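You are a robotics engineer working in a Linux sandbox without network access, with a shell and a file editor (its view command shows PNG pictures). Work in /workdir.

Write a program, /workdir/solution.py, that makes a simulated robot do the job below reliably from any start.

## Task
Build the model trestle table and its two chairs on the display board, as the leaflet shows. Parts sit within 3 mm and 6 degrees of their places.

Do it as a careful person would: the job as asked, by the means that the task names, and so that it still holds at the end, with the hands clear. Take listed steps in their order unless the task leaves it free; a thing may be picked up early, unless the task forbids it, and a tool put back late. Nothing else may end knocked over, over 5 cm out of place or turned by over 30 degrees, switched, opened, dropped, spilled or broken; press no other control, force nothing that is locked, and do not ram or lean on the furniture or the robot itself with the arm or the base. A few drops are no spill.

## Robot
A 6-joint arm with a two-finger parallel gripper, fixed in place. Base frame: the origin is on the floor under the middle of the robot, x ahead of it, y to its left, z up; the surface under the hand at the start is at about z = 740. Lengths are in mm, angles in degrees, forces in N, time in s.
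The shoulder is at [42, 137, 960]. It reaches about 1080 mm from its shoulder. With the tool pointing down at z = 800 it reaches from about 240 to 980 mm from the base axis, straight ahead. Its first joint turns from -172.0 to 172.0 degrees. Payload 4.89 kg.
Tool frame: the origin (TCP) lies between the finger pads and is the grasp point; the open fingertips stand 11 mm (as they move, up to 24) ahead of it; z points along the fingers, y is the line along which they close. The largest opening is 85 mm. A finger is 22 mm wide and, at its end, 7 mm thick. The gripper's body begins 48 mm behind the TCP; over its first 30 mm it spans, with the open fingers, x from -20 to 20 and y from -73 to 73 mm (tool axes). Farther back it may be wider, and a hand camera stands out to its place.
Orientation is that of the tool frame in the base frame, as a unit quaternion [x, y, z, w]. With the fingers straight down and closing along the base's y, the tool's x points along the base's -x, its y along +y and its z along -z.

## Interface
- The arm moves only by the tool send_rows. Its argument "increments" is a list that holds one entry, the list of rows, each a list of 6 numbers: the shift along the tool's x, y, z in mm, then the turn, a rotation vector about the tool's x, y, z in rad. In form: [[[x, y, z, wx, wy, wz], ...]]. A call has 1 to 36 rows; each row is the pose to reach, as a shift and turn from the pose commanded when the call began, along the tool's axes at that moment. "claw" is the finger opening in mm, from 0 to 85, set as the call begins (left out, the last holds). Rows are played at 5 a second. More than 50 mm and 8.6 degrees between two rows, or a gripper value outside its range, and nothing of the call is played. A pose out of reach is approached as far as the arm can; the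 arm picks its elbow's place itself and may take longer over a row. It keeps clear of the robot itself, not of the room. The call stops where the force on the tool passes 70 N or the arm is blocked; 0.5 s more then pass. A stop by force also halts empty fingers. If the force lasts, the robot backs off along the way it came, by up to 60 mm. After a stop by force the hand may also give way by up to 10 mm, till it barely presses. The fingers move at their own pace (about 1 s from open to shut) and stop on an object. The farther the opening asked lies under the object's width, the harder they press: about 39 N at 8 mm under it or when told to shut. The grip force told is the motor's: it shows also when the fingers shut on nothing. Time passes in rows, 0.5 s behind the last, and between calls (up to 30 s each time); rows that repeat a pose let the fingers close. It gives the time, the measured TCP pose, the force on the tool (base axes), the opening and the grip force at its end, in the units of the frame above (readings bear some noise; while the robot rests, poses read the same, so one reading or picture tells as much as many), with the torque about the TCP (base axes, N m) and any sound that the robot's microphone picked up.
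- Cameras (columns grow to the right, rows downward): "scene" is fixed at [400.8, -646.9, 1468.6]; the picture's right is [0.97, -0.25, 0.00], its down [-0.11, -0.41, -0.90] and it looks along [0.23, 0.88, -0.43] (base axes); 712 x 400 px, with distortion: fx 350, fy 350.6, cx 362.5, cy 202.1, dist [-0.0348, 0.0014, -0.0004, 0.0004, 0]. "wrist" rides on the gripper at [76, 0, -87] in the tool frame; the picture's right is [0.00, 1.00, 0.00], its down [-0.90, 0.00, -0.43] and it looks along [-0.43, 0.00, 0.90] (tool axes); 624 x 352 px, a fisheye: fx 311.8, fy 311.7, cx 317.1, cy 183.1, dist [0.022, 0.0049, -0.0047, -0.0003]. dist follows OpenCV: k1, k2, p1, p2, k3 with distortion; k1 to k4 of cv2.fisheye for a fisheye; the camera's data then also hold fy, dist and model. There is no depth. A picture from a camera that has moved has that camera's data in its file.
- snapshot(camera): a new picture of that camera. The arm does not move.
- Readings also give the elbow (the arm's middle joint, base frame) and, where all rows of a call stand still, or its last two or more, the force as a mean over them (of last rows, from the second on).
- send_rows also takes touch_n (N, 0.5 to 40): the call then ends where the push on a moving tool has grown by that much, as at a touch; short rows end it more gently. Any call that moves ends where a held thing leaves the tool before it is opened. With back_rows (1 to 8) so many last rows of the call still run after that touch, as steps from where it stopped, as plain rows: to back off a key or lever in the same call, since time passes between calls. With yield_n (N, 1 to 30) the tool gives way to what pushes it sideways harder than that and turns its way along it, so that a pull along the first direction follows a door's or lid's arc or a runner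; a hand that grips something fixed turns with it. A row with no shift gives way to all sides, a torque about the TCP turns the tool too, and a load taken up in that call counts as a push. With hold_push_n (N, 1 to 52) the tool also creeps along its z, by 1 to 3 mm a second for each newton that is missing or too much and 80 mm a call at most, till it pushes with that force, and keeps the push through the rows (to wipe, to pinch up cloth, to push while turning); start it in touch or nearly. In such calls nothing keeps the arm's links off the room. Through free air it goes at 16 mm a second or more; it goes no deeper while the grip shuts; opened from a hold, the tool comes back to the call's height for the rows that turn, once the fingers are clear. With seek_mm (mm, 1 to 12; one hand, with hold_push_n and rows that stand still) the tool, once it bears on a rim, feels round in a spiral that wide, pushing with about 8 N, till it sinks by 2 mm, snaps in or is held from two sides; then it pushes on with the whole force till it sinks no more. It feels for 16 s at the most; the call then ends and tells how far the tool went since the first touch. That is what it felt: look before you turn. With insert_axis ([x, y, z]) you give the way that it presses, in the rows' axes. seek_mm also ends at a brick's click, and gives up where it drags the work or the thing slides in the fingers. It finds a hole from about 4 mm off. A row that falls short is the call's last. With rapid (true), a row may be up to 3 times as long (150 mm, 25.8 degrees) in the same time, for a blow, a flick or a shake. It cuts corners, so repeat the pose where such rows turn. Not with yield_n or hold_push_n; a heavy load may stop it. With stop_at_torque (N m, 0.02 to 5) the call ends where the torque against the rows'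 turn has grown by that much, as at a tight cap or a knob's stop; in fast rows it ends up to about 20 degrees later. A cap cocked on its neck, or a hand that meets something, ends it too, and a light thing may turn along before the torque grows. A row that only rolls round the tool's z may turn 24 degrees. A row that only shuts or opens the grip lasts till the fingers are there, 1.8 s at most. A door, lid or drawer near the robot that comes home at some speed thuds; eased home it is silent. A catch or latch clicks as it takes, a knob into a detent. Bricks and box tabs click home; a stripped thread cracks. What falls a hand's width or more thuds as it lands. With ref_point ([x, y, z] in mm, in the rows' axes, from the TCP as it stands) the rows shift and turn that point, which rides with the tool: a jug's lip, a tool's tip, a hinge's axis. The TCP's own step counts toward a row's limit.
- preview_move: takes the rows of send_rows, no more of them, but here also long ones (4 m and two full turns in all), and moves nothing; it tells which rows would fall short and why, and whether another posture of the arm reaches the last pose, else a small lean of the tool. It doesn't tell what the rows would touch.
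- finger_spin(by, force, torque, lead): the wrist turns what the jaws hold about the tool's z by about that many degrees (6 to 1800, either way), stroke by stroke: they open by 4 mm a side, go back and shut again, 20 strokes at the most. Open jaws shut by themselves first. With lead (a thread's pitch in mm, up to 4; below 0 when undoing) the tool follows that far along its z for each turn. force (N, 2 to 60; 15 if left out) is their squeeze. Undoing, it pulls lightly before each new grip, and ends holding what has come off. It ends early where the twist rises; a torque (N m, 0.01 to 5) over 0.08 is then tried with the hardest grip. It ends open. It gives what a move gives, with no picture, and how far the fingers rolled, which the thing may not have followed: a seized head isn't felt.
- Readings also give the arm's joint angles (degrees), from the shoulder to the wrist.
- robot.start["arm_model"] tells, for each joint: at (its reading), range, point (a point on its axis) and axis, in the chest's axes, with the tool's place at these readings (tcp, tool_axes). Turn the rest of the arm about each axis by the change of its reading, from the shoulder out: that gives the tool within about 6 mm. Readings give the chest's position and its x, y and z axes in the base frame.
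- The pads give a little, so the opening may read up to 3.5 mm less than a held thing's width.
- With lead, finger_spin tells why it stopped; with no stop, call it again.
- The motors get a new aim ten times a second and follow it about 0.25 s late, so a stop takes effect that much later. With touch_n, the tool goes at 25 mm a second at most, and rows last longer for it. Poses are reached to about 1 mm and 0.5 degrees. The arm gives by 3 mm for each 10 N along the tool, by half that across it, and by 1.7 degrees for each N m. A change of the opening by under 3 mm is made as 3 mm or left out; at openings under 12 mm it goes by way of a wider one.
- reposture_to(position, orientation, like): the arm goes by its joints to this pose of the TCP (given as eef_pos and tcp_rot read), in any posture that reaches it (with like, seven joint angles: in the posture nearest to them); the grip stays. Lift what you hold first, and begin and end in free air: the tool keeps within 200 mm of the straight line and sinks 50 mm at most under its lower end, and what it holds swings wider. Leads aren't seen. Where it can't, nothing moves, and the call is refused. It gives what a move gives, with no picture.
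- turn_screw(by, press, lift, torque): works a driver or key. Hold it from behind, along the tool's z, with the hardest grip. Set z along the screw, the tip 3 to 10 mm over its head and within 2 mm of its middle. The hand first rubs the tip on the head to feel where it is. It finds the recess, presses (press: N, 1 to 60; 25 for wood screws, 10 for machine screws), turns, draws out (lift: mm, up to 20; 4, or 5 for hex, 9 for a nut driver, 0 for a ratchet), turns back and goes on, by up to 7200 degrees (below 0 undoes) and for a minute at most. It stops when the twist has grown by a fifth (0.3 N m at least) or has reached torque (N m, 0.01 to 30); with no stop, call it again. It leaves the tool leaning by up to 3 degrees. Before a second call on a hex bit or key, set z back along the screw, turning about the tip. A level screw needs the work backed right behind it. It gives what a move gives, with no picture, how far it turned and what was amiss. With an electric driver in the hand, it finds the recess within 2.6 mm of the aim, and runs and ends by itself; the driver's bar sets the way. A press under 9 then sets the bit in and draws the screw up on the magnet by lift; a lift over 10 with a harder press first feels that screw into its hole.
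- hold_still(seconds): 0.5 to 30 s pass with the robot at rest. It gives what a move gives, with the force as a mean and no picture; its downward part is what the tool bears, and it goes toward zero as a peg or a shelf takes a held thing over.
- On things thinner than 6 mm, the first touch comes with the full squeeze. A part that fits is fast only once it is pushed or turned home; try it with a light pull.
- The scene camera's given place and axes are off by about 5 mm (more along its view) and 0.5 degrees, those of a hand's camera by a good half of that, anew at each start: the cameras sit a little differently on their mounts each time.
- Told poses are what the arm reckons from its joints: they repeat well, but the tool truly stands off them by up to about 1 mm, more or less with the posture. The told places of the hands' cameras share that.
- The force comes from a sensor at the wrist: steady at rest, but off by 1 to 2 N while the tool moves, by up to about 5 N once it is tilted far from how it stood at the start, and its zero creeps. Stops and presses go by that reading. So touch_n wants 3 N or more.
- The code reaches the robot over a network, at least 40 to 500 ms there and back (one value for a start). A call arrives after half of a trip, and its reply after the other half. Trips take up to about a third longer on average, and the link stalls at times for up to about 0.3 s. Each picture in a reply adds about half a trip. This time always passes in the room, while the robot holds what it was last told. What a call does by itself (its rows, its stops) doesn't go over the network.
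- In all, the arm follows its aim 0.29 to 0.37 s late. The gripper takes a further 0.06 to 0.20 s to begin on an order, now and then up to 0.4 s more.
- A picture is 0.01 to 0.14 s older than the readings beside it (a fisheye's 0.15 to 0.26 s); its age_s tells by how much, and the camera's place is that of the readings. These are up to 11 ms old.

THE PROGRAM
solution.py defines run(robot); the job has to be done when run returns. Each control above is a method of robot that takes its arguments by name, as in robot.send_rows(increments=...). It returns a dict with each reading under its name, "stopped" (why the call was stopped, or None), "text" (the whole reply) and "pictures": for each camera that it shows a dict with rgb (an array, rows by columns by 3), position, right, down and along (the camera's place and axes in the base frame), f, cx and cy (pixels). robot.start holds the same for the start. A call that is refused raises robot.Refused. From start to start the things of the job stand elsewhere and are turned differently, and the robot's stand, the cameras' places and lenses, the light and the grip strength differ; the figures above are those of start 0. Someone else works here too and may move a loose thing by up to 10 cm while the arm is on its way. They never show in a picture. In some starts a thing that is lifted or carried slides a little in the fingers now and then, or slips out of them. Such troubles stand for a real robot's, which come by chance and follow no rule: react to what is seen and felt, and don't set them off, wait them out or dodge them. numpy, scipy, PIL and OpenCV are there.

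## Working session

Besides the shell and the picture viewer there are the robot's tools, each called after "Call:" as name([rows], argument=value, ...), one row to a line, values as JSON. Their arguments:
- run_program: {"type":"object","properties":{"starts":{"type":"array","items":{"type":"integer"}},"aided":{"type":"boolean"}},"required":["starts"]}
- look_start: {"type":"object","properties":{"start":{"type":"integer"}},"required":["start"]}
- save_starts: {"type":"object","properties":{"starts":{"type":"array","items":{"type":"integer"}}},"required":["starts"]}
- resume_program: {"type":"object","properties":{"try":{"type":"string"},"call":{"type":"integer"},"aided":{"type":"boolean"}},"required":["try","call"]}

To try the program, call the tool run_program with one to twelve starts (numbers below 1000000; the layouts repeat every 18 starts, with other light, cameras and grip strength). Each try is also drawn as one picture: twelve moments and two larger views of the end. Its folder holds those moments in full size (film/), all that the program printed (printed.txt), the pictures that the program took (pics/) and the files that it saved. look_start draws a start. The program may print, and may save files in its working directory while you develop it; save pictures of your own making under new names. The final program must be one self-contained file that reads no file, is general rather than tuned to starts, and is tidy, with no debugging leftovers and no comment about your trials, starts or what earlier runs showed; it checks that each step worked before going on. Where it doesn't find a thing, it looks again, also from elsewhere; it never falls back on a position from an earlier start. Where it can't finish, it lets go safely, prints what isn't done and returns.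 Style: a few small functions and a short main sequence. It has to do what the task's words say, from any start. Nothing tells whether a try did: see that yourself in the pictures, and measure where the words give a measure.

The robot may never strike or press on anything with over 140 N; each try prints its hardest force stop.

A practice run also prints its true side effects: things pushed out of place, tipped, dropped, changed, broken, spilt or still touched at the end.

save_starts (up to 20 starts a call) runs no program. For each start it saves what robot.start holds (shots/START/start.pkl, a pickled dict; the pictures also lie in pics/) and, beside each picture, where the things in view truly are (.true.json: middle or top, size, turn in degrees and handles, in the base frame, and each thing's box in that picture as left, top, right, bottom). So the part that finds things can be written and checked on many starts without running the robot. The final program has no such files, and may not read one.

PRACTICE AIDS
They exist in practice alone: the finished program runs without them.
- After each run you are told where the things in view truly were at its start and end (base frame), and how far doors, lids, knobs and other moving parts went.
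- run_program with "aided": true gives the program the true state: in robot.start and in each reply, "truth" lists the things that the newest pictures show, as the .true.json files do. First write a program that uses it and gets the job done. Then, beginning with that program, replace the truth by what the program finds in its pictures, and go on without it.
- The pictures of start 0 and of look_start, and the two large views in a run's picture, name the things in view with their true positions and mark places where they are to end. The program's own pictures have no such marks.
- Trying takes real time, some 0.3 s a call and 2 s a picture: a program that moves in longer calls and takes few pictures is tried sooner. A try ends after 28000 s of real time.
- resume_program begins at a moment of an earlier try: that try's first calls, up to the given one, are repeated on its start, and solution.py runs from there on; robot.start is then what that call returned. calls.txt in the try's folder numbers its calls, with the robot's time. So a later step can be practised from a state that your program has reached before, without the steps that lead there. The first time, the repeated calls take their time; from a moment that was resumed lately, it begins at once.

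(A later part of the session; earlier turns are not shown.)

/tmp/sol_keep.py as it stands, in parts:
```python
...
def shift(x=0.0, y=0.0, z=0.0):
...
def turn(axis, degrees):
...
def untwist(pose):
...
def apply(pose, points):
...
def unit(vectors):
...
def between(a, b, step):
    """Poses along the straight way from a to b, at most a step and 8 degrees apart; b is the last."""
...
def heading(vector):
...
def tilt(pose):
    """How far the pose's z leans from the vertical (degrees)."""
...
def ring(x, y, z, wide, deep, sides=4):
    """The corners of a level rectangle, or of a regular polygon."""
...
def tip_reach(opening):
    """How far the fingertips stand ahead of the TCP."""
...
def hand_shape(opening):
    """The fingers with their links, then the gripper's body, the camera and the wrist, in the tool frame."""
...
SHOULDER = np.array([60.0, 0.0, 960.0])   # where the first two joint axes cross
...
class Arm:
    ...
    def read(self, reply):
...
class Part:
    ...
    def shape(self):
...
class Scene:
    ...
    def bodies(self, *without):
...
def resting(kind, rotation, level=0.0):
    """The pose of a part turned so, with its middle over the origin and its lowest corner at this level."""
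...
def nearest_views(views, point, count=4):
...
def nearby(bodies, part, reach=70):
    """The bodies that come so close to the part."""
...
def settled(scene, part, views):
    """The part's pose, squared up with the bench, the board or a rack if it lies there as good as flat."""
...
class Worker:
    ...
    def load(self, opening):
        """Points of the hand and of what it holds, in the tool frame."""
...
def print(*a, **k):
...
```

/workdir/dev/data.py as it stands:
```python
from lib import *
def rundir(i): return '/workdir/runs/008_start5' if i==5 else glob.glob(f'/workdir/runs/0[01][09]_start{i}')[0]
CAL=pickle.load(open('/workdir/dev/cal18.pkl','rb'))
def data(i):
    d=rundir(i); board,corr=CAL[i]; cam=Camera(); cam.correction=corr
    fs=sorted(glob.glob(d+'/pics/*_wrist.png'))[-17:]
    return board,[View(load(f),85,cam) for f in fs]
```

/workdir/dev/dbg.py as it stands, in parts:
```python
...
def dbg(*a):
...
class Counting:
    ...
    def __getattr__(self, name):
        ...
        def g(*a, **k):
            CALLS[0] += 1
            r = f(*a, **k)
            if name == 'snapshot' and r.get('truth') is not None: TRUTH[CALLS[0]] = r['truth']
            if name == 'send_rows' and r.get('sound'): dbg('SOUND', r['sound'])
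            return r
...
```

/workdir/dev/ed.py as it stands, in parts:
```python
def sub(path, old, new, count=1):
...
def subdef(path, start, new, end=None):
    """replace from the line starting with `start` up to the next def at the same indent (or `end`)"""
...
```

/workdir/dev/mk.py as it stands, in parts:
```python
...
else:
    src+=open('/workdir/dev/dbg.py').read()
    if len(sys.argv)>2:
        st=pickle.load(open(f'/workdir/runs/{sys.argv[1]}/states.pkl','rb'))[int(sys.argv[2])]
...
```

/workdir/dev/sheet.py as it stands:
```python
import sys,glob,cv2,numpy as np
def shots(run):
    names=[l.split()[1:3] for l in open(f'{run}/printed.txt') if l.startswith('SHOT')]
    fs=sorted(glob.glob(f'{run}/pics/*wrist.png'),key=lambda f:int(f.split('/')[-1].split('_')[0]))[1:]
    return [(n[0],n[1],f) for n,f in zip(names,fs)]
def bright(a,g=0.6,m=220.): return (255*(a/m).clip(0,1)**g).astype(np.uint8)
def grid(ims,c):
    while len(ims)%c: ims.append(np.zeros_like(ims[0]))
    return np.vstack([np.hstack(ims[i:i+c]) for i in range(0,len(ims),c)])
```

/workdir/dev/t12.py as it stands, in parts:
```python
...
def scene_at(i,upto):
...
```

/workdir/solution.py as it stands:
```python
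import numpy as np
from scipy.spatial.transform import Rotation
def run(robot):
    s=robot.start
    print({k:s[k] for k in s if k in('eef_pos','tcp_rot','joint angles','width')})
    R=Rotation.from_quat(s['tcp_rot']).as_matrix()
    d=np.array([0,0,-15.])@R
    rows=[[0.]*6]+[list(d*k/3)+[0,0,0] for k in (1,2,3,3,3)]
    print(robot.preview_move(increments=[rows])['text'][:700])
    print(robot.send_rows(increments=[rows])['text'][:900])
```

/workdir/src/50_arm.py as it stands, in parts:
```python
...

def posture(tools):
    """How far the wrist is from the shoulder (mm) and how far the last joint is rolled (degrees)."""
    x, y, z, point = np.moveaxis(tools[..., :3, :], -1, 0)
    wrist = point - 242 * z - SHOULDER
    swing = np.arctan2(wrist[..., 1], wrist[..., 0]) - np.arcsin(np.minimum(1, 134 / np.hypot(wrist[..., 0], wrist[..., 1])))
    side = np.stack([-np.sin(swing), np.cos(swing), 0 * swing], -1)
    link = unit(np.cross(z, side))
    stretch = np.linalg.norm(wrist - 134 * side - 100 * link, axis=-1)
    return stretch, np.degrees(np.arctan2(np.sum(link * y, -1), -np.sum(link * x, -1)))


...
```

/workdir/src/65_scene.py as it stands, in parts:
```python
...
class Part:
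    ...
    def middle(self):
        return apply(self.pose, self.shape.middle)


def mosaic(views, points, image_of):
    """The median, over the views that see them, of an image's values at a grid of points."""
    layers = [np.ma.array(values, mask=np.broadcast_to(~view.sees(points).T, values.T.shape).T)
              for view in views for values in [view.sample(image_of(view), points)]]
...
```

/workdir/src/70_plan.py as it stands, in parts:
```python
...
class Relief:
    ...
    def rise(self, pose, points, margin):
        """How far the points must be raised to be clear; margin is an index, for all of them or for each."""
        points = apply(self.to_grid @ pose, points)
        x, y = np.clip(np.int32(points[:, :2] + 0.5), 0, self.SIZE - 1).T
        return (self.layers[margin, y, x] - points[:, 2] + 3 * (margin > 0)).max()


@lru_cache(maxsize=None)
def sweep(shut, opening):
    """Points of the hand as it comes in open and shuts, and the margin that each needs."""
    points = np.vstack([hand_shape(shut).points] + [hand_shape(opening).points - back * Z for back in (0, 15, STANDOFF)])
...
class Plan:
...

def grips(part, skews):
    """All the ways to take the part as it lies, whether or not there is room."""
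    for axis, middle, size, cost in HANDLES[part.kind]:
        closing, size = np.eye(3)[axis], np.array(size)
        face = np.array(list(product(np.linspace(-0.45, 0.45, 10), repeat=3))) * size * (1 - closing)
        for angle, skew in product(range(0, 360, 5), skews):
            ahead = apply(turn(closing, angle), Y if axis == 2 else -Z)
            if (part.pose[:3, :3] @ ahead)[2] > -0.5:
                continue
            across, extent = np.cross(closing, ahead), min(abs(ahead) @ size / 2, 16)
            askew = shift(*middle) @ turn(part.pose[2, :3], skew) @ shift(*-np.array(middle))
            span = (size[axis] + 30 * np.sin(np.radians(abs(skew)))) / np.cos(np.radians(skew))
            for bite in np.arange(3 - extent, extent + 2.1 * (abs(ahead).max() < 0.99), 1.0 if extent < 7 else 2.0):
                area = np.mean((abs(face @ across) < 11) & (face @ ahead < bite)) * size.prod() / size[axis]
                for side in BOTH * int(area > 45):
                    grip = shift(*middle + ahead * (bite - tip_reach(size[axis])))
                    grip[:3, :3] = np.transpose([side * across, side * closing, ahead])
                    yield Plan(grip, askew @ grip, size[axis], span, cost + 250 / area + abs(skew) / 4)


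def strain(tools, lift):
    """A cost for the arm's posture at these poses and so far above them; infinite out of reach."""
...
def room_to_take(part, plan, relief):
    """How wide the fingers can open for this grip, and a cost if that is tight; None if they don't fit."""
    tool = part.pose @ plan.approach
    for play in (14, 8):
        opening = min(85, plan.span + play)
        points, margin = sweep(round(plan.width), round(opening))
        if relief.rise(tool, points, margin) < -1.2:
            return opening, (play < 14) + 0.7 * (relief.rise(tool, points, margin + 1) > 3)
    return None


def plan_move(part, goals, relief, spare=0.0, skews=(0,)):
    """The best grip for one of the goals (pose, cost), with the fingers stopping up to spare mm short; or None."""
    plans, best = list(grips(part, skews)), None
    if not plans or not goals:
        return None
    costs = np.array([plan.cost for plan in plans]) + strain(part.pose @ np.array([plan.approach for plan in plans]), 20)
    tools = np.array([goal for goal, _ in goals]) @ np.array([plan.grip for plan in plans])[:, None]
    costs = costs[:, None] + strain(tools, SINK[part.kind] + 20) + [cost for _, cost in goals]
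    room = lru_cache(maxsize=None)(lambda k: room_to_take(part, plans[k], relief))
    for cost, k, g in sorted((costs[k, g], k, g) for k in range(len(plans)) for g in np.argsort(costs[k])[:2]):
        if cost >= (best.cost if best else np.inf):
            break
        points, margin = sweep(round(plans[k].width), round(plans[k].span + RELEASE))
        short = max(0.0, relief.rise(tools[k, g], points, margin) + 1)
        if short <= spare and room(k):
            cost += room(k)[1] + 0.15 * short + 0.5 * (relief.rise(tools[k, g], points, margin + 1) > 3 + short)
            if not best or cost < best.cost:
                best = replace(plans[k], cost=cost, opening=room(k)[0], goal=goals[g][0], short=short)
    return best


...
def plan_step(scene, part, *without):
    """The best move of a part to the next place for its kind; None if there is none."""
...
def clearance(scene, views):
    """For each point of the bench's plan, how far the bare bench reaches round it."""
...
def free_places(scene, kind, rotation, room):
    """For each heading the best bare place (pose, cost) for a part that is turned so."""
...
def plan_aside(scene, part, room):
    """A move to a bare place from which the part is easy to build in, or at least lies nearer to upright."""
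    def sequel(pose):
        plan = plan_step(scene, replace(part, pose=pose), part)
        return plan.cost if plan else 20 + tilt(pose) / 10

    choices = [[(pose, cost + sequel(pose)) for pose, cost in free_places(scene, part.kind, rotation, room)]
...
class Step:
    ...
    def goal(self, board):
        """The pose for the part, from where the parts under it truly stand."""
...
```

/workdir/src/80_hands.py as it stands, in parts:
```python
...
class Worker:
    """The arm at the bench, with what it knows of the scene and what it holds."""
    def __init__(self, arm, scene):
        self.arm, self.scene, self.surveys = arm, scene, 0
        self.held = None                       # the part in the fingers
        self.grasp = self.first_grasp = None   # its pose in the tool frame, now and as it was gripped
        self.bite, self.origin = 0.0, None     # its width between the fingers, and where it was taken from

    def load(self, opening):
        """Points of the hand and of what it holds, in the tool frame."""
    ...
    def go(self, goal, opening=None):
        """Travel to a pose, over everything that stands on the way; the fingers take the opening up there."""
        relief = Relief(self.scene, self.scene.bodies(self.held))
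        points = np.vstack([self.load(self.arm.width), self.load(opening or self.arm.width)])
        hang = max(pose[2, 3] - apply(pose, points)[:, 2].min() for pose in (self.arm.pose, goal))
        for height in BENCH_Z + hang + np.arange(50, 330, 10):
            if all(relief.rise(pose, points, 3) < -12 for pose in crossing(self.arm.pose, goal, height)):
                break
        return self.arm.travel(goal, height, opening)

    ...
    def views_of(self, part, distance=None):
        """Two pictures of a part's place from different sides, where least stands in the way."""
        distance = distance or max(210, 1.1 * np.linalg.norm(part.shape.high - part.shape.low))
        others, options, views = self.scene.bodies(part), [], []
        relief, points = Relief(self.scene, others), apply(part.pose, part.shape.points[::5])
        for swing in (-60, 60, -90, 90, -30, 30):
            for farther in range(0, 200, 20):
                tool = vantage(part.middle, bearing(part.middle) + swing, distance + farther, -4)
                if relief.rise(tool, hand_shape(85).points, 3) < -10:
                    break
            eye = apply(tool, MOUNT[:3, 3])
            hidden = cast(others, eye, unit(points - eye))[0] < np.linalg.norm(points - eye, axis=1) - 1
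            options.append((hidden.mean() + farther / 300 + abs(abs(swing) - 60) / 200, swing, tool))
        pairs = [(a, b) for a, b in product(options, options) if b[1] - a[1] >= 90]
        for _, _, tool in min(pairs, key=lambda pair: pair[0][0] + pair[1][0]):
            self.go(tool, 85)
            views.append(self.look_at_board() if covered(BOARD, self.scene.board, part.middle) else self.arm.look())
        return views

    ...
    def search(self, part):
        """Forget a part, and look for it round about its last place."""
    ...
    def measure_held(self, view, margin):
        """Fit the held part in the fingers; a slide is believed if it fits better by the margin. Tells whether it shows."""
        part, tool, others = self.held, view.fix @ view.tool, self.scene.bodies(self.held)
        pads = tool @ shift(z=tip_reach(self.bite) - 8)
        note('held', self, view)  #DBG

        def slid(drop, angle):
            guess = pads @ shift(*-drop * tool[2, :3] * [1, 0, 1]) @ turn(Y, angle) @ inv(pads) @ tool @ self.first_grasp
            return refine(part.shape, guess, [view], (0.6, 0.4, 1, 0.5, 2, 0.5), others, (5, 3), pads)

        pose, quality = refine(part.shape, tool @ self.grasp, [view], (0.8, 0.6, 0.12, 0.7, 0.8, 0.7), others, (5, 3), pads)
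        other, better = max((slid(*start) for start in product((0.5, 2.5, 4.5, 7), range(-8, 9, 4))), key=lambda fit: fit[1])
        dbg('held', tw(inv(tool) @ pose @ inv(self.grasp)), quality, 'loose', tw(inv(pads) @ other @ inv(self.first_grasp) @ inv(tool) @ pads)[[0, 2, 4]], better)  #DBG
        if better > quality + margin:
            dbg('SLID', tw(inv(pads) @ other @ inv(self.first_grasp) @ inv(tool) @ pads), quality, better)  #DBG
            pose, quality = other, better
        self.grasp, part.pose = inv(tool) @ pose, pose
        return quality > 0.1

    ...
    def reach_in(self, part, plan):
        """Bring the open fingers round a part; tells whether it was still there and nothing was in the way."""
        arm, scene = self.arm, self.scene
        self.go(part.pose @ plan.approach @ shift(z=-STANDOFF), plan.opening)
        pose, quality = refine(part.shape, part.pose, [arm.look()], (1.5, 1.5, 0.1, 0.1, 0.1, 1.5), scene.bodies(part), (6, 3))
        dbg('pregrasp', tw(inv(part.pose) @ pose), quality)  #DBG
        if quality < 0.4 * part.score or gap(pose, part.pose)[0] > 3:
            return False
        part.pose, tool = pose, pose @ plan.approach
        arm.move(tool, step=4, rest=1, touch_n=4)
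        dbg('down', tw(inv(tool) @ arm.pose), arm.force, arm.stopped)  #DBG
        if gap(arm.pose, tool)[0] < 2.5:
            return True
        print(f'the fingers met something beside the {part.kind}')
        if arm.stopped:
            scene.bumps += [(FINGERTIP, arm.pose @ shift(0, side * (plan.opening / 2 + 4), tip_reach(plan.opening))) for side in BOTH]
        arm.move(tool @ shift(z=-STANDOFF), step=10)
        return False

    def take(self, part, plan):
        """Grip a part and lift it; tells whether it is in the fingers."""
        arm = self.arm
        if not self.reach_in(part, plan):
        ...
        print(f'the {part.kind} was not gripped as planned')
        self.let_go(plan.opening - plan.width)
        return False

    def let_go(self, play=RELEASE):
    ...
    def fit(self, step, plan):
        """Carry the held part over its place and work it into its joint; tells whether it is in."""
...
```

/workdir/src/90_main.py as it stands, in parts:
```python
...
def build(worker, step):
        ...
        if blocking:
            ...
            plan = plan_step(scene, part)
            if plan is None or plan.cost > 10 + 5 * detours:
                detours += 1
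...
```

View /tmp/o.png

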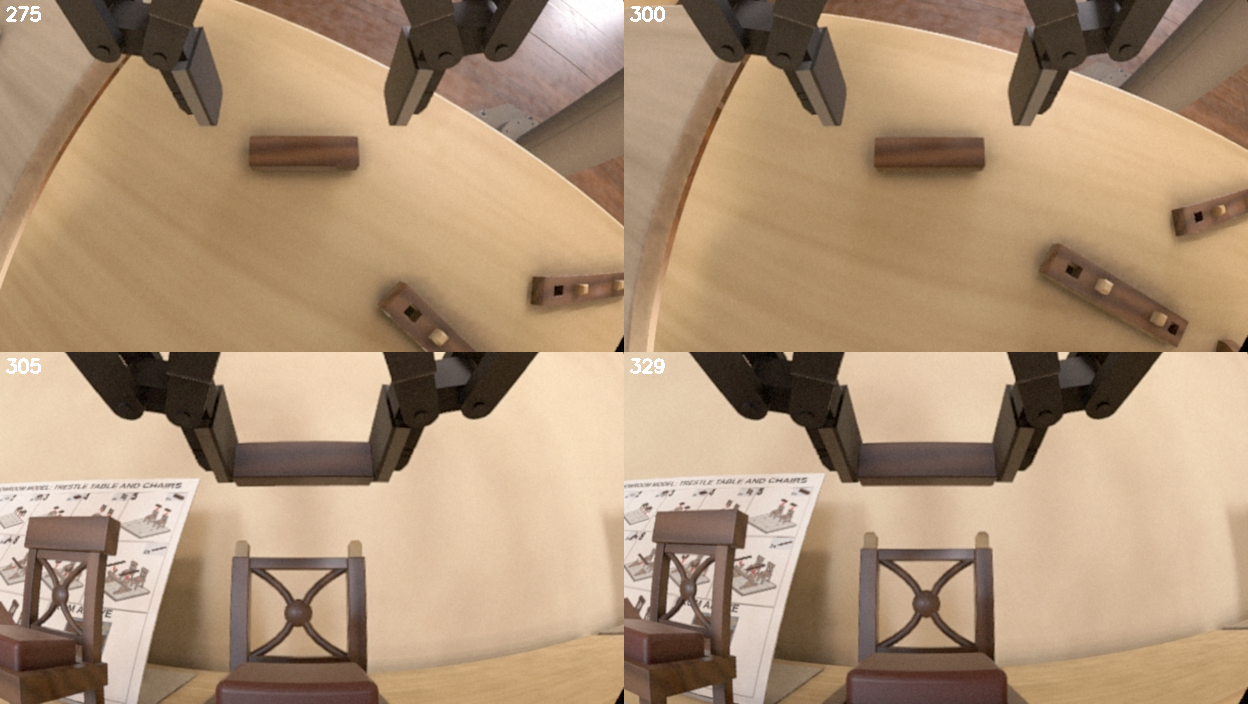

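```bash
cd /workdir/dev && cp /tmp/sol_keep.py ../solution.py && cat t11.py && cat > t24.py <<'E'
from lib import *
tool=shift(642.6,454.2,898.4); tool[:3,:3]=Rotation.from_quat([-0.291,0.699,0.25,0.604]).as_matrix()
x,y,z,point=np.moveaxis(tool[:3,:],-1,0)
wrist=point-242*z-SHOULDER
swing=np.arctan2(wrist[1],wrist[0])-np.arcsin(134/np.hypot(*wrist[:2])); side=np.array([-np.sin(swing),np.cos(swing),0]); link=unit(np.cross(z,side))
W=wrist+SHOULDER; print(z,W,W-100*link,W-100*link-134*side, side, link)
st=pickle.load(open(glob.glob('/workdir/shots/0/start.pkl')[0],'rb')); print(st['arm_model'])
E
python t24.py | cut -c1-1500
```

```text
from t12 import *
import lib; lib.dbg=lambda *a:0
def desc(p,pl):
    a,b=[round(tilt(q@turn(X,180))) for q in (p.pose@pl.approach,pl.goal@pl.grip)]
    return f'{p.kind}:c{pl.cost:.1f} w{pl.width:.0f}+{pl.opening-pl.width:.0f} lean{a}/{b} x{pl.grip[0,3]:.0f} s{pl.short:.1f}',max(a,b)
def aside(sc,p,room,out):
    pl=plan_aside(sc,p,room)
    out.append('ASIDE '+(desc(p,pl)[0]+f' to{apply(inv(sc.board),pl.goal[:3,3])[:2].round()} t{tilt(pl.goal):.0f}' if pl else p.kind+' NONE'))
    if pl: p.pose=shift(*pl.goal[:2,3],740)@turn(Z,heading(pl.goal[:3,0]))
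for i in map(int,sys.argv[1:]):
    sc,views=scene_at(i,0); t=time.time(); board=sc.board; room=clearance(sc,views[7:])
    out=[]
    for st in sc.steps:
        opts=[(plan_step(sc,p),p) for p in sc.parts if p.kind==st.kind and not p.built]
        if not opts: out.append(f'{st.kind}:MISSING'); p=Part(st.kind,np.eye(4)); sc.parts.append(p); pl=None
        else:
            pl,p=min(opts,key=lambda o:o[0].cost if o[0] else 1e3)
            for q in shut_in(sc,p,st.goal(board)): out.append('blocked'); aside(sc,q,room,out)
            if pl is None or pl.cost>10: aside(sc,p,room,out); pl=plan_step(sc,p)
            if pl is None: out.append(f'{st.kind}:NONE')
            else:
                d,l=desc(p,pl)
                if l>6 or pl.cost>4.2 and st.kind!='plank' or pl.cost>7.5: out.append(d)
        p.pose=st.goal(board); p.built=True; st.part=p
    print(i,round(time.time()-t),'; '.join(out),flush=True)
[ 0.7   0.7  -0.15] [473.57 284.65 933.7 ] [458.26 279.36 835.02] [502.02 152.71 835.02] [-0.33  0.95  0.  ] [0.15 0.05 0.99]
{'at': [7.48, 3.41, 0.0, 109.47, 112.89, 90.0, 7.54], 'range': [[-170.0, 170.0], [-95.0, 112.0], [0.0, 0.0], [2.0, 164.0], [-66.0, 273.0], [-170.0, 170.0], [-175.0, 175.0]], 'point': [[60.0, 0.0, 0.0], [42.0, 136.8, 0.0], [42.0, 136.8, 0.0], [84.1, 10.2, 424.2], [442.2, 57.3, 271.9], [425.7, 183.2, 271.9], [524.9, 196.2, 171.9]], 'axis': [[0.0, 0.0, 1.0], [-0.1303, 0.9915, 0.0], [0.0, 0.0, 0.0], [-0.1303, 0.9915, 0.0], [0.1303, -0.9915, 0.0], [-0.9915, -0.1303, -0.0003], [0.0003, 0.0, -1.0]], 'slides': [False, False, False, False, False, False, False], 'tcp': [524.9, 196.2, 29.9], 'tool_axes': [[-1.0, 0.0009, -0.0003], [0.0009, 1.0, 0.0], [0.0003, 0.0, -1.0]]}
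```

```bash
cd /workdir && python - <<'E'
import sys; sys.path.insert(0,'/workdir/dev')
from ed import *
subdef('50_arm.py','def posture(','''def wrist_links(tools):
    """The wrist's centre, counted from the shoulder, and the ways along the two links that lead to it."""
    wrist = tools[..., :3, 3] - 242 * tools[..., :3, 2] - SHOULDER
    swing = np.arctan2(wrist[..., 1], wrist[..., 0]) - np.arcsin(np.minimum(1, 134 / np.hypot(wrist[..., 0], wrist[..., 1])))
    side = np.stack([-np.sin(swing), np.cos(swing), 0 * swing], -1)
    return wrist, unit(np.cross(tools[..., :3, 2], side)), side


def posture(tools):
    """How far the forearm's end is from the shoulder (mm) and how far the last joint is rolled (degrees)."""
    wrist, link, side = wrist_links(tools)
    roll = np.arctan2(np.sum(link * tools[..., :3, 1], -1), -np.sum(link * tools[..., :3, 0], -1))
    return np.linalg.norm(wrist - 134 * side - 100 * link, axis=-1), np.degrees(roll)


def forearm(tool):
    """Points on the underside of the wrist's joints and of the forearm's end."""
    wrist, link, side = wrist_links(tool)
    hubs = SHOULDER + wrist - np.array([(-20, 0), (40, 0), (100, -20), (100, 25), (100, 70), (100, 115), (100, 150)]) @ [link, side]
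    return (hubs[:, None] + np.vstack([ring(0, 0, -48, 30, 30, 8), ring(0, 0, -25, 88, 88, 8)])).reshape(-1, 3)
''')
sub('70_plan.py','''        return (self.layers[margin, y, x] - points[:, 2] + 3 * (margin > 0)).max()
''','''        return (self.layers[margin, y, x] - points[:, 2] + 3 * (margin > 0)).max()

    def clears(self, tool, points=np.zeros((0, 3))):
        """Whether the arm, and these points of the tool frame, are well clear of everything."""
        return self.rise(np.eye(4), np.vstack([forearm(tool), apply(tool, points)]), 3) < -12
''')
sub('70_plan.py','''    for play in (14, 8):
        opening = min(85, plan.span + play)''','''    for play in (14, 8) * int(relief.clears(tool)):
        opening = min(85, plan.span + play)''')
sub('70_plan.py','if short <= spare and room(k):','if short <= spare and room(k) and relief.clears(tools[k, g]):')
sub('80_hands.py','if all(relief.rise(pose, points, 3) < -12 for pose in crossing','if all(relief.clears(pose, points) for pose in crossing')
sub('80_hands.py','if relief.rise(tool, hand_shape(85).points, 3) < -10:','if relief.clears(tool, hand_shape(85).points):')
subdef('70_plan.py','def grips(','''def grips(part, skews):
    """All the ways to take the part as it lies, whether or not there is room; one that has fallen over also by a corner."""
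    asides = (0, -7, 7) if tilt(part.pose) > 30 else (0,)
    for axis, middle, size, cost in HANDLES[part.kind]:
        closing, size = np.eye(3)[axis], np.array(size)
        face = np.array(list(product(np.linspace(-0.45, 0.45, 10), repeat=3))) * size * (1 - closing)
        for angle, skew in product(range(0, 360, 5), skews):
            ahead = apply(turn(closing, angle), Y if axis == 2 else -Z)
            if (part.pose[:3, :3] @ ahead)[2] > -0.5:
                continue
            across, extent = np.cross(closing, ahead), min(abs(ahead) @ size / 2, 16)
            askew = shift(*middle) @ turn(part.pose[2, :3], skew) @ shift(*-np.array(middle))
            span = (size[axis] + 30 * np.sin(np.radians(abs(skew)))) / np.cos(np.radians(skew))
            bites = np.arange(3 - extent, extent + 2.1 * (abs(ahead).max() < 0.99), 1.0 if extent < 7 else 2.0)
            for bite, aside in product(bites, asides):
                area = np.mean((abs(face @ across - aside) < 11) & (face @ ahead < bite)) * size.prod() / size[axis]
                for side in BOTH * int(area > (45 if len(asides) == 1 else 25)):
                    grip = shift(*middle + ahead * (bite - tip_reach(size[axis])) + across * aside)
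                    grip[:3, :3] = np.transpose([side * across, side * closing, ahead])
                    yield Plan(grip, askew @ grip, size[axis], span, cost + 250 / (area + 2 * len(asides) ** 3 - 2) + abs(skew) / 4 + abs(aside) / 14)
''')
E
cat > dev/t25.py <<'E'
from t12 import *
import lib; lib.dbg=lambda *a:0
def desc(p,pl):
    a,b=[round(tilt(q@turn(X,180))) for q in (p.pose@pl.approach,pl.goal@pl.grip)]
    return f'c{pl.cost:.1f} w{pl.width:.0f} lean{a}/{b} s{pl.short:.1f}'
i=int(sys.argv[1]); kinds=sys.argv[2].split(',')
sc,views=scene_at(i,0); board=sc.board; room=clearance(sc,views[7:])
done=set()
for st in sc.steps:
    p=[p for p in sc.parts if p.kind==st.kind and not p.built][0]
    if st.kind in kinds and st.kind not in done:
        done.add(st.kind)
        for rot,odd in RESTS[st.kind]:
            if not odd: continue
            places=free_places(sc,st.kind,rot,room)
            for pose,_ in places[1::4]:
                p.pose=pose; out=[]; t=time.time()
                for det in range(4):
                    pl=plan_step(sc,p)
                    if pl and pl.cost<=10+5*det: out.append('FIT '+desc(p,pl)); break
                    pl=plan_aside(sc,p,room)
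                    if not pl: out.append('NONE'); break
                    out.append(f'aside {desc(p,pl)} t{tilt(pl.goal):.0f}')
                    rest=min(RESTS[st.kind],key=lambda r:gap(turn(Z,0)@shift(*(r[0][2,:3]*100)),shift(*(pl.goal[2,:3]*100)))[0]-(25 if not r[1] else 0))[0]
                    p.pose=shift(*apply(pl.goal,p.shape.middle)[:2],740)@turn(Z,heading((pl.goal@inv(rest))[:3,0]))@resting(p.kind,rest)
                print(st.kind,untwist(rot)[3:].round(1),round(time.time()-t),'; '.join(out),flush=True)
    p.pose=st.goal(board); p.built=True; st.part=p
E
cd dev; export OMP_NUM_THREADS=1 OPENBLAS_NUM_THREADS=1; (timeout 550 python t25.py 0 frame,splat,crest > /tmp/a.txt 2>&1 &) ; timeout 550 python t25.py 0 foot,lower,stretcher,upper,bearer > /tmp/b.txt 2>&1; sleep 20; cat /tmp/a.txt /tmp/b.txt
```

```text
Traceback (most recent call last):
  File "/workdir/dev/t25.py", line 7, in <module>
    sc,views=scene_at(i,0); board=sc.board; room=clearance(sc,views[7:])
             ~~~~~~~~^^^^^
  File "/workdir/dev/t12.py", line 6, in scene_at
    p.pose=settled(p,nearest_views(views[7:],p.middle),nearby(sc.bodies(p),p))
           ~~~~~~~^^^^^^^^^^^^^^^^^^^^^^^^^^^^^^^^^^^^^^^^^^^^^^^^^^^^^^^^^^^^
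  File "src/65_scene.py", line 250, in settled
AttributeError: 'list' object has no attribute 'pose'
Traceback (most recent call last):
  File "/workdir/dev/t25.py", line 7, in <module>
    sc,views=scene_at(i,0); board=sc.board; room=clearance(sc,views[7:])
             ~~~~~~~~^^^^^
  File "/workdir/dev/t12.py", line 6, in scene_at
    p.pose=settled(p,nearest_views(views[7:],p.middle),nearby(sc.bodies(p),p))
           ~~~~~~~^^^^^^^^^^^^^^^^^^^^^^^^^^^^^^^^^^^^^^^^^^^^^^^^^^^^^^^^^^^^
  File "src/65_scene.py", line 250, in settled
AttributeError: 'list' object has no attribute 'pose'
```

```bash
cd /workdir && python - <<'E'
import sys; sys.path.insert(0,'/workdir/dev')
from ed import *
sub('70_plan.py',"    asides = (0, -7, 7) if tilt(part.pose) > 30 else (0,)\n","    asides, least, bonus = ((0, -7, 7), 25, 40) if tilt(part.pose) > 30 else ((0,), 45, 0)\n")
sub('70_plan.py',"int(area > (45 if len(asides) == 1 else 25))","int(area > least)")
sub('70_plan.py',"250 / (area + 2 * len(asides) ** 3 - 2)","250 / (area + bonus)")
sub('/workdir/dev/t12.py','settled(p,nearest_views(views[7:],p.middle),nearby(sc.bodies(p),p))','settled(sc,p,nearest_views(views[7:],p.middle))')
E
cd dev; head -8 t12.py; export OMP_NUM_THREADS=1 OPENBLAS_NUM_THREADS=1; (timeout 560 python t25.py 0 frame,splat,crest > /tmp/a.txt 2>&1 &) ; timeout 560 python t25.py 0 foot,lower,stretcher,upper,bearer > /tmp/b.txt 2>&1; while pgrep -f t25.py >/dev/null; do sleep 2; done; cat /tmp/a.txt /tmp/b.txt | grep -v settle
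```

```text
from data import *
def scene_at(i,upto):
    board,views=data(i); sc=Scene(board,views[7:],leaflet_steps())
    sc.parts=[Part(*p) for p in pickle.load(open(f'/workdir/dev/parts/parts{i}.pkl','rb'))]
    for p in sc.parts:
        p.pose=settled(sc,p,nearest_views(views[7:],p.middle))
    return sc,views
if __name__=='__main__':
frame [-1.6 -0.  -0. ] 0 FIT c7.0 w55 lean40/50 s0.0
frame [-1.6 -0.  -0. ] 9 aside c10.2 w55 lean0/0 s0.0 t90; FIT c7.5 w55 lean40/50 s0.0
frame [-1.6 -0.  -0. ] 0 FIT c6.8 w55 lean35/55 s0.0
frame [1.6 0.  0. ] 11 aside c11.3 w55 lean25/65 s0.0 t0; FIT c1.4 w55 lean0/0 s0.0
frame [1.6 0.  0. ] 18 aside c31.7 w55 lean0/0 s0.0 t90; aside c11.2 w55 lean35/55 s0.0 t0; FIT c2.2 w55 lean0/0 s0.0
frame [1.6 0.  0. ] 10 aside c10.3 w55 lean35/55 s0.0 t0; FIT c1.4 w55 lean0/0 s0.0
frame [3.1 0.  0. ] 12 aside c17.2 w55 lean50/40 s0.0 t90; FIT c6.8 w55 lean35/55 s0.0
frame [3.1 0.  0. ] 12 aside c19.3 w53 lean35/55 s0.0 t90; FIT c7.9 w53 lean35/55 s0.0
frame [3.1 0.  0. ] 11 aside c20.8 w53 lean30/60 s0.0 t90; FIT c8.1 w53 lean35/55 s0.0
frame [-0.  -1.6 -0. ] 0 FIT c8.1 w53 lean20/70 s0.0
frame [-0.  -1.6 -0. ] 0 FIT c8.9 w53 lean20/70 s0.0
frame [-0.  -1.6 -0. ] 0 FIT c8.9 w53 lean25/65 s0.0
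frame [0.  1.6 0. ] 8 aside c11.4 w53 lean0/0 s0.0 t90; FIT c8.2 w53 lean35/55 s0.0
frame [0.  1.6 0. ] 0 FIT c8.2 w53 lean35/55 s0.0
frame [0.  1.6 0. ] 0 FIT c8.1 w53 lean35/55 s0.0
splat [-1.6 -0.  -0. ] 8 aside c13.4 w52 lean55/35 s0.0 t0; FIT c1.5 w52 lean0/0 s0.0
splat [-1.6 -0.  -0. ] 7 aside c13.2 w52 lean25/65 s0.0 t0; FIT c1.5 w52 lean0/0 s0.0
splat [-1.6 -0.  -0. ] 7 aside c13.2 w52 lean55/35 s0.0 t0; FIT c1.5 w52 lean0/0 s0.0
splat [1.6 0.  0. ] 8 aside c14.4 w52 lean25/65 s0.0 t0; FIT c1.5 w52 lean0/0 s0.0
splat [1.6 0.  0. ] 7 aside c14.3 w52 lean0/0 s0.0 t90; FIT c10.3 w52 lean35/55 s0.0
splat [1.6 0.  0. ] 7 aside c13.3 w52 lean25/65 s0.0 t0; FIT c1.5 w52 lean0/0 s0.0
crest [-1.6 -0.  -0. ] 0 FIT c9.2 w58 lean20/70 s0.0
crest [-1.6 -0.  -0. ] 5 aside c12.7 w58 lean0/0 s0.0 t90; FIT c9.1 w58 lean45/45 s0.0
crest [-1.6 -0.  -0. ] 0 FIT c8.9 w58 lean20/70 s0.0
crest [1.6 0.  0. ] 0 FIT c9.3 w58 lean20/70 s0.0
crest [1.6 0.  0. ] 0 FIT c8.9 w58 lean20/70 s0.0
crest [1.6 0.  0. ] 0 FIT c10.0 w58 lean20/70 s0.0
crest [3.1 0.  0. ] 7 aside c20.0 w58 lean45/45 s2.0 t90; FIT c8.7 w58 lean45/45 s0.0
crest [3.1 0.  0. ] 7 aside c19.8 w58 lean45/45 s2.0 t90; FIT c8.7 w58 lean45/45 s0.0
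crest [3.1 0.  0. ] 7 aside c20.0 w58 lean45/45 s2.0 t90; FIT c8.7 w58 lean45/45 s0.0
foot [-1.6 -0.  -0. ] 19 aside c16.1 w12 lean0/42 s2.1 t48; FIT c1.5 w17 lean0/0 s0.0
foot [-1.6 -0.  -0. ] 17 aside c16.0 w12 lean0/42 s2.1 t48; FIT c1.5 w17 lean0/0 s0.0
foot [-1.6 -0.  -0. ] 17 aside c15.9 w12 lean0/42 s2.1 t48; FIT c1.5 w17 lean0/0 s0.0
foot [1.6 0.  0. ] 18 aside c16.0 w12 lean0/42 s2.1 t48; FIT c1.5 w17 lean0/0 s0.0
foot [1.6 0.  0. ] 17 aside c16.0 w12 lean0/42 s2.1 t48; FIT c1.5 w17 lean0/0 s0.0
foot [1.6 0.  0. ] 18 aside c16.0 w12 lean0/42 s2.1 t48; FIT c1.5 w17 lean0/0 s0.0
foot [-2.3 -0.  -0. ] 20 aside c19.6 w12 lean39/42 s0.0 t48; FIT c1.5 w17 lean0/0 s0.0
foot [-2.3 -0.  -0. ] 26 aside c19.5 w12 lean39/42 s0.0 t48; FIT c1.5 w17 lean0/0 s0.0
foot [-2.3 -0.  -0. ] 88 NONE
foot [2.3 0.  0. ] 23 aside c22.7 w12 lean50/53 s0.0 t48; FIT c1.5 w17 lean0/0 s0.0
foot [2.3 0.  0. ] 81 NONE
foot [2.3 0.  0. ] 22 aside c19.4 w12 lean39/42 s0.0 t48; FIT c1.5 w17 lean0/0 s0.0
lower [-1.6 -0.  -0. ] 8 aside c14.0 w8 lean35/55 s0.0 t0; FIT c0.9 w14 lean0/0 s0.0
lower [-1.6 -0.  -0. ] 7 aside c13.4 w8 lean25/65 s0.0 t0; FIT c0.9 w14 lean0/0 s0.0
lower [-1.6 -0.  -0. ] 8 aside c13.6 w8 lean55/35 s0.0 t0; FIT c0.9 w14 lean0/0 s0.0
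lower [1.6 0.  0. ] 7 aside c13.8 w8 lean55/35 s0.0 t0; FIT c0.9 w14 lean0/0 s0.0
lower [1.6 0.  0. ] 8 aside c13.6 w8 lean55/35 s0.0 t0; FIT c0.9 w14 lean0/0 s0.0
lower [1.6 0.  0. ] 8 aside c13.4 w8 lean25/65 s0.0 t0; FIT c0.9 w14 lean0/0 s0.0
stretcher [-1.6 -0.  -0. ] 8 aside c16.2 w9 lean5/42 s1.6 t48; FIT c1.9 w18 lean0/0 s0.0
stretcher [-1.6 -0.  -0. ] 10 aside c22.4 w9 lean20/46 s1.8 t48; FIT c1.9 w18 lean0/0 s0.0
stretcher [-1.6 -0.  -0. ] 8 aside c16.1 w9 lean0/42 s0.4 t48; FIT c2.0 w18 lean0/0 s0.0
upper [-1.6 -0.  -0. ] 6 aside c12.4 w59 lean55/35 s0.0 t0; FIT c0.8 w14 lean0/0 s0.0
upper [-1.6 -0.  -0. ] 0 FIT c9.8 w59 lean25/65 s0.0
upper [-1.6 -0.  -0. ] 7 aside c14.5 w59 lean0/0 s0.0 t90; FIT c10.2 w59 lean55/35 s0.0
upper [1.6 0.  0. ] 6 aside c12.5 w59 lean55/35 s0.0 t0; FIT c0.8 w14 lean0/0 s0.0
upper [1.6 0.  0. ] 5 aside c12.3 w59 lean50/40 s0.0 t0; FIT c0.8 w14 lean0/0 s0.0
upper [1.6 0.  0. ] 0 FIT c9.9 w59 lean25/65 s0.0
upper [3.1 0.  0. ] 8 aside c21.4 w59 lean55/35 s2.7 t90; FIT c10.2 w59 lean55/35 s0.0
upper [3.1 0.  0. ] 8 aside c21.1 w59 lean45/45 s2.6 t90; FIT c9.8 w59 lean25/65 s0.0
upper [3.1 0.  0. ] 7 aside c21.6 w59 lean50/40 s1.9 t90; FIT c10.2 w59 lean55/35 s0.0
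upper [ 0.  -0.3  0. ] 0 FIT c1.6 w14 lean11/5 s0.0
upper [ 0.  -0.3  0. ] 0 FIT c1.8 w14 lean11/5 s0.0
upper [ 0.  -0.3  0. ] 0 FIT c1.8 w14 lean11/5 s0.0
upper [0.  0.3 0. ] 0 FIT c1.6 w14 lean11/5 s0.0
upper [0.  0.3 0. ] 0 FIT c1.9 w14 lean11/5 s0.0
upper [0.  0.3 0. ] 0 FIT c1.8 w14 lean11/5 s0.0
bearer [-1.6 -0.  -0. ] 36 aside c16.4 w9 lean0/42 s1.8 t48; FIT c1.5 w16 lean0/0 s0.0
```

```bash
cd /workdir; pgrep -f t25.py; grep -n -B4 "fingers met" runs/020_start52/log.txt | grep -Ev "fix|settle|pregrasp" | cut -c1-190; grep -n -A12 "plank has slipped" runs/020_start52/log.txt | grep -Ev "fix" | cut -c1-170; grep -B3 "has slipped" runs/020_start52/log.txt | cut -c1-170
```

```text
280-[337] inspect upper [-0.66 -0.13 -0.36 -0.95  1.26 -0.36] 0.54 z 0.1 tilt 0.0
281-[337] plan upper [  0.     0.    27.47   0.   180.01   0.  ] 13.7 27.7 0.82 0.0
283-[341] down [ 0.18 -0.08 -7.59  0.11  0.03  0.04] [-0.6  0.9  0.6] stopped in row 10: the force on the tool changed by as much as was asked; the commanded pose now lies on the row's line,
284:[341] >>> the fingers met something beside the upper
--
307-[367] inspect upper [ 0.04 -0.32  0.01 -0.   -0.   -0.06] 0.57 z 0.1 tilt 0.0
308-[367] plan upper [  0.     0.    27.47   0.   180.01   0.  ] 13.7 27.7 0.84 0.0
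310-[371] down [-0.29  0.27 -7.95  0.18 -0.19 -0.26] [-0.1  0.6  0.6] stopped in row 10: the force on the tool changed by as much as was asked; the commanded pose now lies on the row's line,
311:[371] >>> the fingers met something beside the upper
--
448-[510] inspect plank [-0.21 -0.09  0.62 -0.92 -0.37 -0.03] 0.56 z -0.0 tilt 0.0
449-[510] plan plank [ 60.     0.    23.74   0.   180.01   0.  ] 44.4 58.4 6.42 4.76
451-[514] down [-0.52 -0.43 -7.42 -0.04 -0.16  0.1 ] [-0.4  0.2  0.8] stopped in row 11: the force on the tool changed by as much as was asked; the commanded pose now lies on the row's line,
452:[514] >>> the fingers met something beside the plank
--
454-[520] inspect plank [ 0.35 -0.04  0.   -0.   -0.01  0.03] 0.56 z -0.0 tilt 0.0
455-[520] plan plank [100.     0.    23.74   0.   180.01   0.  ] 44.4 58.4 7.69 4.8
457-[524] down [ 0.32 -0.64 -7.44 -0.14 -0.22  0.32] [0.  0.3 1.1] stopped in row 11: the force on the tool changed by as much as was asked; the commanded pose now lies on the row's line, as
458:[524] >>> the fingers met something beside the plank
446:[501] >>> the plank has slipped from the fingers
447-[510] settle 1.11 0.28 -1.11
448-[510] inspect plank [-0.21 -0.09  0.62 -0.92 -0.37 -0.03] 0.56 z -0.0 tilt 0.0
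449-[510] plan plank [ 60.     0.    23.74   0.   180.01   0.  ] 44.4 58.4 6.42 4.76
450-[513] pregrasp [-0.41 -0.04 -0.    0.    0.01 -0.05] 0.31
451-[514] down [-0.52 -0.43 -7.42 -0.04 -0.16  0.1 ] [-0.4  0.2  0.8] stopped in row 11: the force on the tool changed by as much as was asked; the commanded pose now lie
452-[514] >>> the fingers met something beside the plank
453-[520] settle 0.76 0.08 -0.76
454-[520] inspect plank [ 0.35 -0.04  0.   -0.   -0.01  0.03] 0.56 z -0.0 tilt 0.0
455-[520] plan plank [100.     0.    23.74   0.   180.01   0.  ] 44.4 58.4 7.69 4.8
456-[523] pregrasp [-0.57 -0.39 -0.    0.    0.01  0.35] 0.35
457-[524] down [ 0.32 -0.64 -7.44 -0.14 -0.22  0.32] [0.  0.3 1.1] stopped in row 11: the force on the tool changed by as much as was asked; the commanded pose now lies o
458-[524] >>> the fingers met something beside the plank
[496] down [-0.13 -0.9   0.62  0.2   0.17  0.18] [-0.3  0.6  0.5] None
[497] grip 44.4 44.4 18.3 [-0.1  0.6  0.5]
[499] set down [ 163.51   48.62 -138.63   -0.72   -0.29   81.46] stopped in row 16: the held thing left the tool; the command lost
[501] >>> the plank has slipped from the fingers
```

```bash
cd /workdir && python dev/sp.py 020_start52 340 370 513 523 && sed -n 458,470p runs/020_start52/log.txt | grep -Ev "fix|settle" | cut -c1-150;  sed -n 284,330p runs/020_start52/log.txt | grep -E "plan|down|step|aside"| cut -c1-120
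```

```text
[524] >>> the fingers met something beside the plank
[530] inspect plank [ 0.66  0.41  0.   -0.   -0.01 -0.33] 0.56 z -0.0 tilt 0.0
[530] plan plank [  30.12    0.     26.15   -0.   -155.01   -0.  ] 44.4 58.4 9.48 4.9
[533] pregrasp [-0.3  -0.18 -0.   -0.    0.   -0.13] 0.31
[534] down [ 0.26  0.17 -0.02 -0.46 -0.09  0.36] [ 0.3  0.4 -0.3] None
[535] grip 44.4 44.4 18.2 [ 0.1  0.5 -0.2]
[538] held [-0.02  0.29  0.   -0.21 -0.05  0.27] 0.52 loose [-0.89  2.17 -2.75] 0.64
[538] SLID [-0.89 -0.06  2.17  0.08 -2.75 -0.14] 0.52 0.64
[538] under bearer [ 0.  0.  0. -0. -0.  0.] 0.0 tilt 3.7
[538] under bearer [ 0. -0.  0.  0. -0. -0.] 0.0 tilt 3.47
[347] plan upper [  0.     0.    27.47   0.   180.01   0.  ] 13.7 27.7 0.92 0.0
[351] down [ 0.01 -0.02  0.52 -0.26 -0.02 -0.18] [-0.7  0.2  0.4] None
[362] === step 14 cpu 84
[367] plan upper [  0.     0.    27.47   0.   180.01   0.  ] 13.7 27.7 0.84 0.0
[371] down [-0.29  0.27 -7.95  0.18 -0.19 -0.26] [-0.1  0.6  0.6] stopped in row 10: the force on the tool changed by as
[377] plan upper [  0.     0.    37.47   0.   180.01   0.  ] 13.7 27.7 3.28 0.0
[381] down [ 0.71 -0.12  0.7   0.06 -0.22 -0.02] [-1.   0.7  0.1] None
```

View /tmp/o.png

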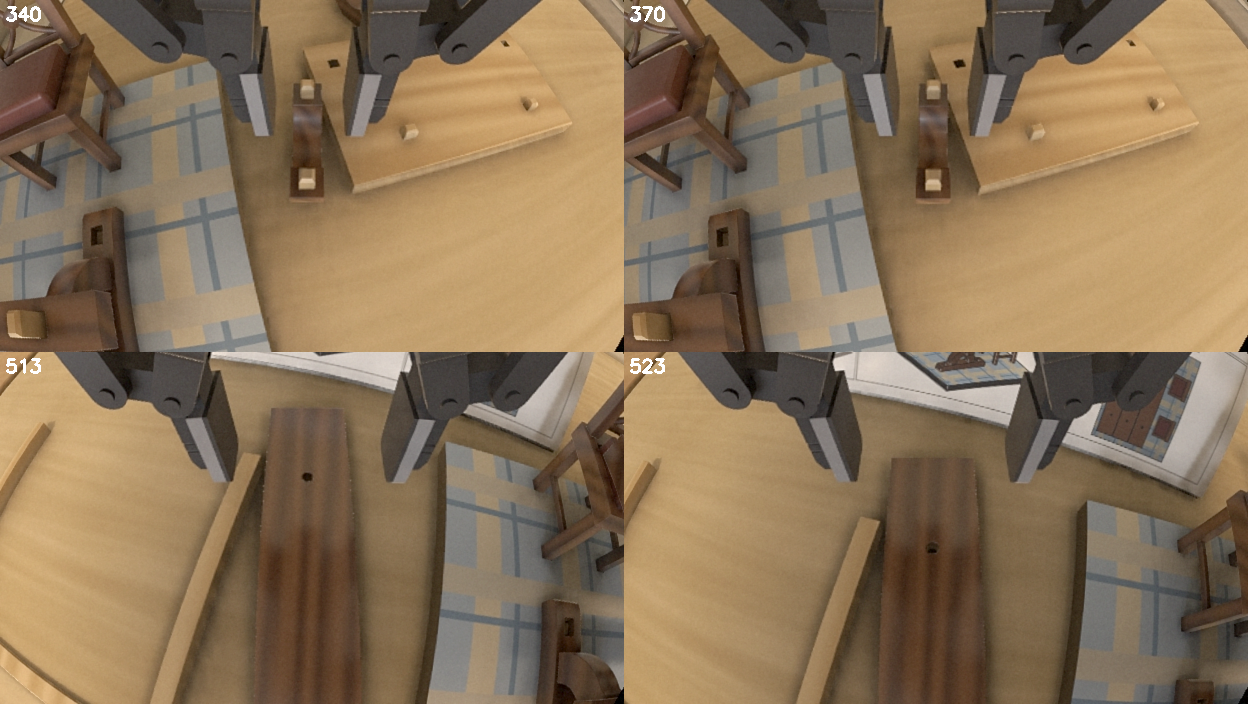

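```bash
cd /workdir && python - <<'E'
import sys; sys.path.insert(0,'/workdir/dev')
from ed import *
sub('70_plan.py',"((0, -7, 7), 25, 40) if tilt(part.pose) > 30 else ((0,), 45, 0)","((0, -7, 7), 25, 40) if part.toppled and part.kind not in BARS else ((0,), 45, 0)")
sub('65_scene.py','''        return apply(self.pose, self.shape.middle)
''','''        return apply(self.pose, self.shape.middle)

    @property
    def toppled(self):
        return tilt(self.pose) > 30
''')
sub('70_plan.py','''        return plan.cost if plan else 20 + tilt(pose) / 10
''','''        unsteady = part.kind == 'splat' and tilt(pose) < 45
        return (plan.cost if plan else 20 + tilt(pose) / 10) + 20 * unsteady
''')
sub('90_main.py','plan.cost > 10 + 5 * detours','plan.cost > (6 if part.toppled else 10) + 5 * detours')
sub('80_hands.py','''        other, better = max((slid(*start) for start in product((0.5, 2.5, 4.5, 7), range(-8, 9, 4))), key=lambda fit: fit[1])
''','''        angles = (0,) if part.kind == 'seat' else range(-8, 9, 4)   # a held seat shows too few edges to tell its tilt
        other, better = max((slid(*start) for start in product((0.5, 2.5, 4.5, 7), angles)), key=lambda fit: fit[1])
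''')
sub('80_hands.py','''        if quality < 0.4 * part.score or gap(pose, part.pose)[0] > 3:
            return False
        part.pose, tool = pose, pose @ plan.approach
''','''        if quality > 0.4 * part.score and gap(pose, part.pose)[0] < 3:
            part.pose = pose
        elif np.linalg.norm(part.middle - self.doubted) > 3:
            print(f'the {part.kind} is not between the fingers')
            self.doubted = part.middle
            self.search(part)
            return False
        tool = part.pose @ plan.approach
''')
sub('80_hands.py','''        self.bite, self.origin = 0.0, None     # its width between the fingers, and where it was taken from
''','''        self.bite, self.origin = 0.0, None     # its width between the fingers, and where it was taken from
        self.doubted = np.zeros(3)             # where a part last seemed to be gone; found there again, it is believed
''')
sub('80_hands.py','''        self.let_go(plan.opening - plan.width)
        return False''','''        self.let_go(plan.opening - plan.width)
        self.search(part)
        return False''')
sub('/workdir/dev/dbg.py',"            if name == 'send_rows' and r.get('sound')","            if name == 'send_rows' and r.get('stopped') and 'as much as was asked' not in r['stopped']: dbg('STOP', r['stopped'][:90])\n            if name == 'send_rows' and 'leant' in r['text']: dbg('LEANT', [l for l in r['text'].splitlines() if 'leant' in l])\n            if name == 'send_rows' and r.get('sound')")
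open('/workdir/dev/inject.py','w').write('''
# practice only: open the fingers at a chance moment of the carry
FUSE, DROPPED, RNG = [None], set(), [None]
_move, _take, _let_go = Arm.move, Worker.take, Worker.let_go
def move(self, *poses, step=40.0, rest=0, **options):
    if FUSE[0] is not None and not options.get('touch_n'):
        path = [pose for a, b in zip((self.pose, *poses), poses) for pose in between(a, b, step)]
        if FUSE[0] < len(path):
            k, FUSE[0], w = FUSE[0], None, self.width
            if k: _move(self, *path[:k], step=step + 1)
            dbg('INJECT at', self.pose[:3, 3])
            _move(self, *path[k:k + 3], step=step + 1, claw=float(min(85, w + 6)))
            self.grip(max(0, w - 10)); self.stopped = 'dropped'
            return False
        FUSE[0] -= len(path)
    return _move(self, *poses, step=step, rest=rest, **options)
def take(self, part, plan):
    if RNG[0] is None: RNG[0] = np.random.default_rng(int(self.arm.camera.correction[0, 3] * 1e6) % 100000)
    ok = _take(self, part, plan)
    n = sum(bool(s.part) for s in self.scene.steps)
    if ok and n not in DROPPED and RNG[0].random() < CHANCE:
        FUSE[0] = int(RNG[0].integers(1, 22)); DROPPED.add(n)
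    return ok
def let_go(self, *a):
    FUSE[0] = None
    return _let_go(self, *a)
Arm.move, Worker.take, Worker.let_go = move, take, let_go
''')
sub('/workdir/dev/mk.py',"    if len(sys.argv)>2:","    import os\n    if os.environ.get('DROP'): src+=f'CHANCE = {float(os.environ[\"DROP\"])}'+open('/workdir/dev/inject.py').read()\n    if len(sys.argv)>2:")
E
DROP=0.3 python dev/mk.py
```

```text
(no output)
```

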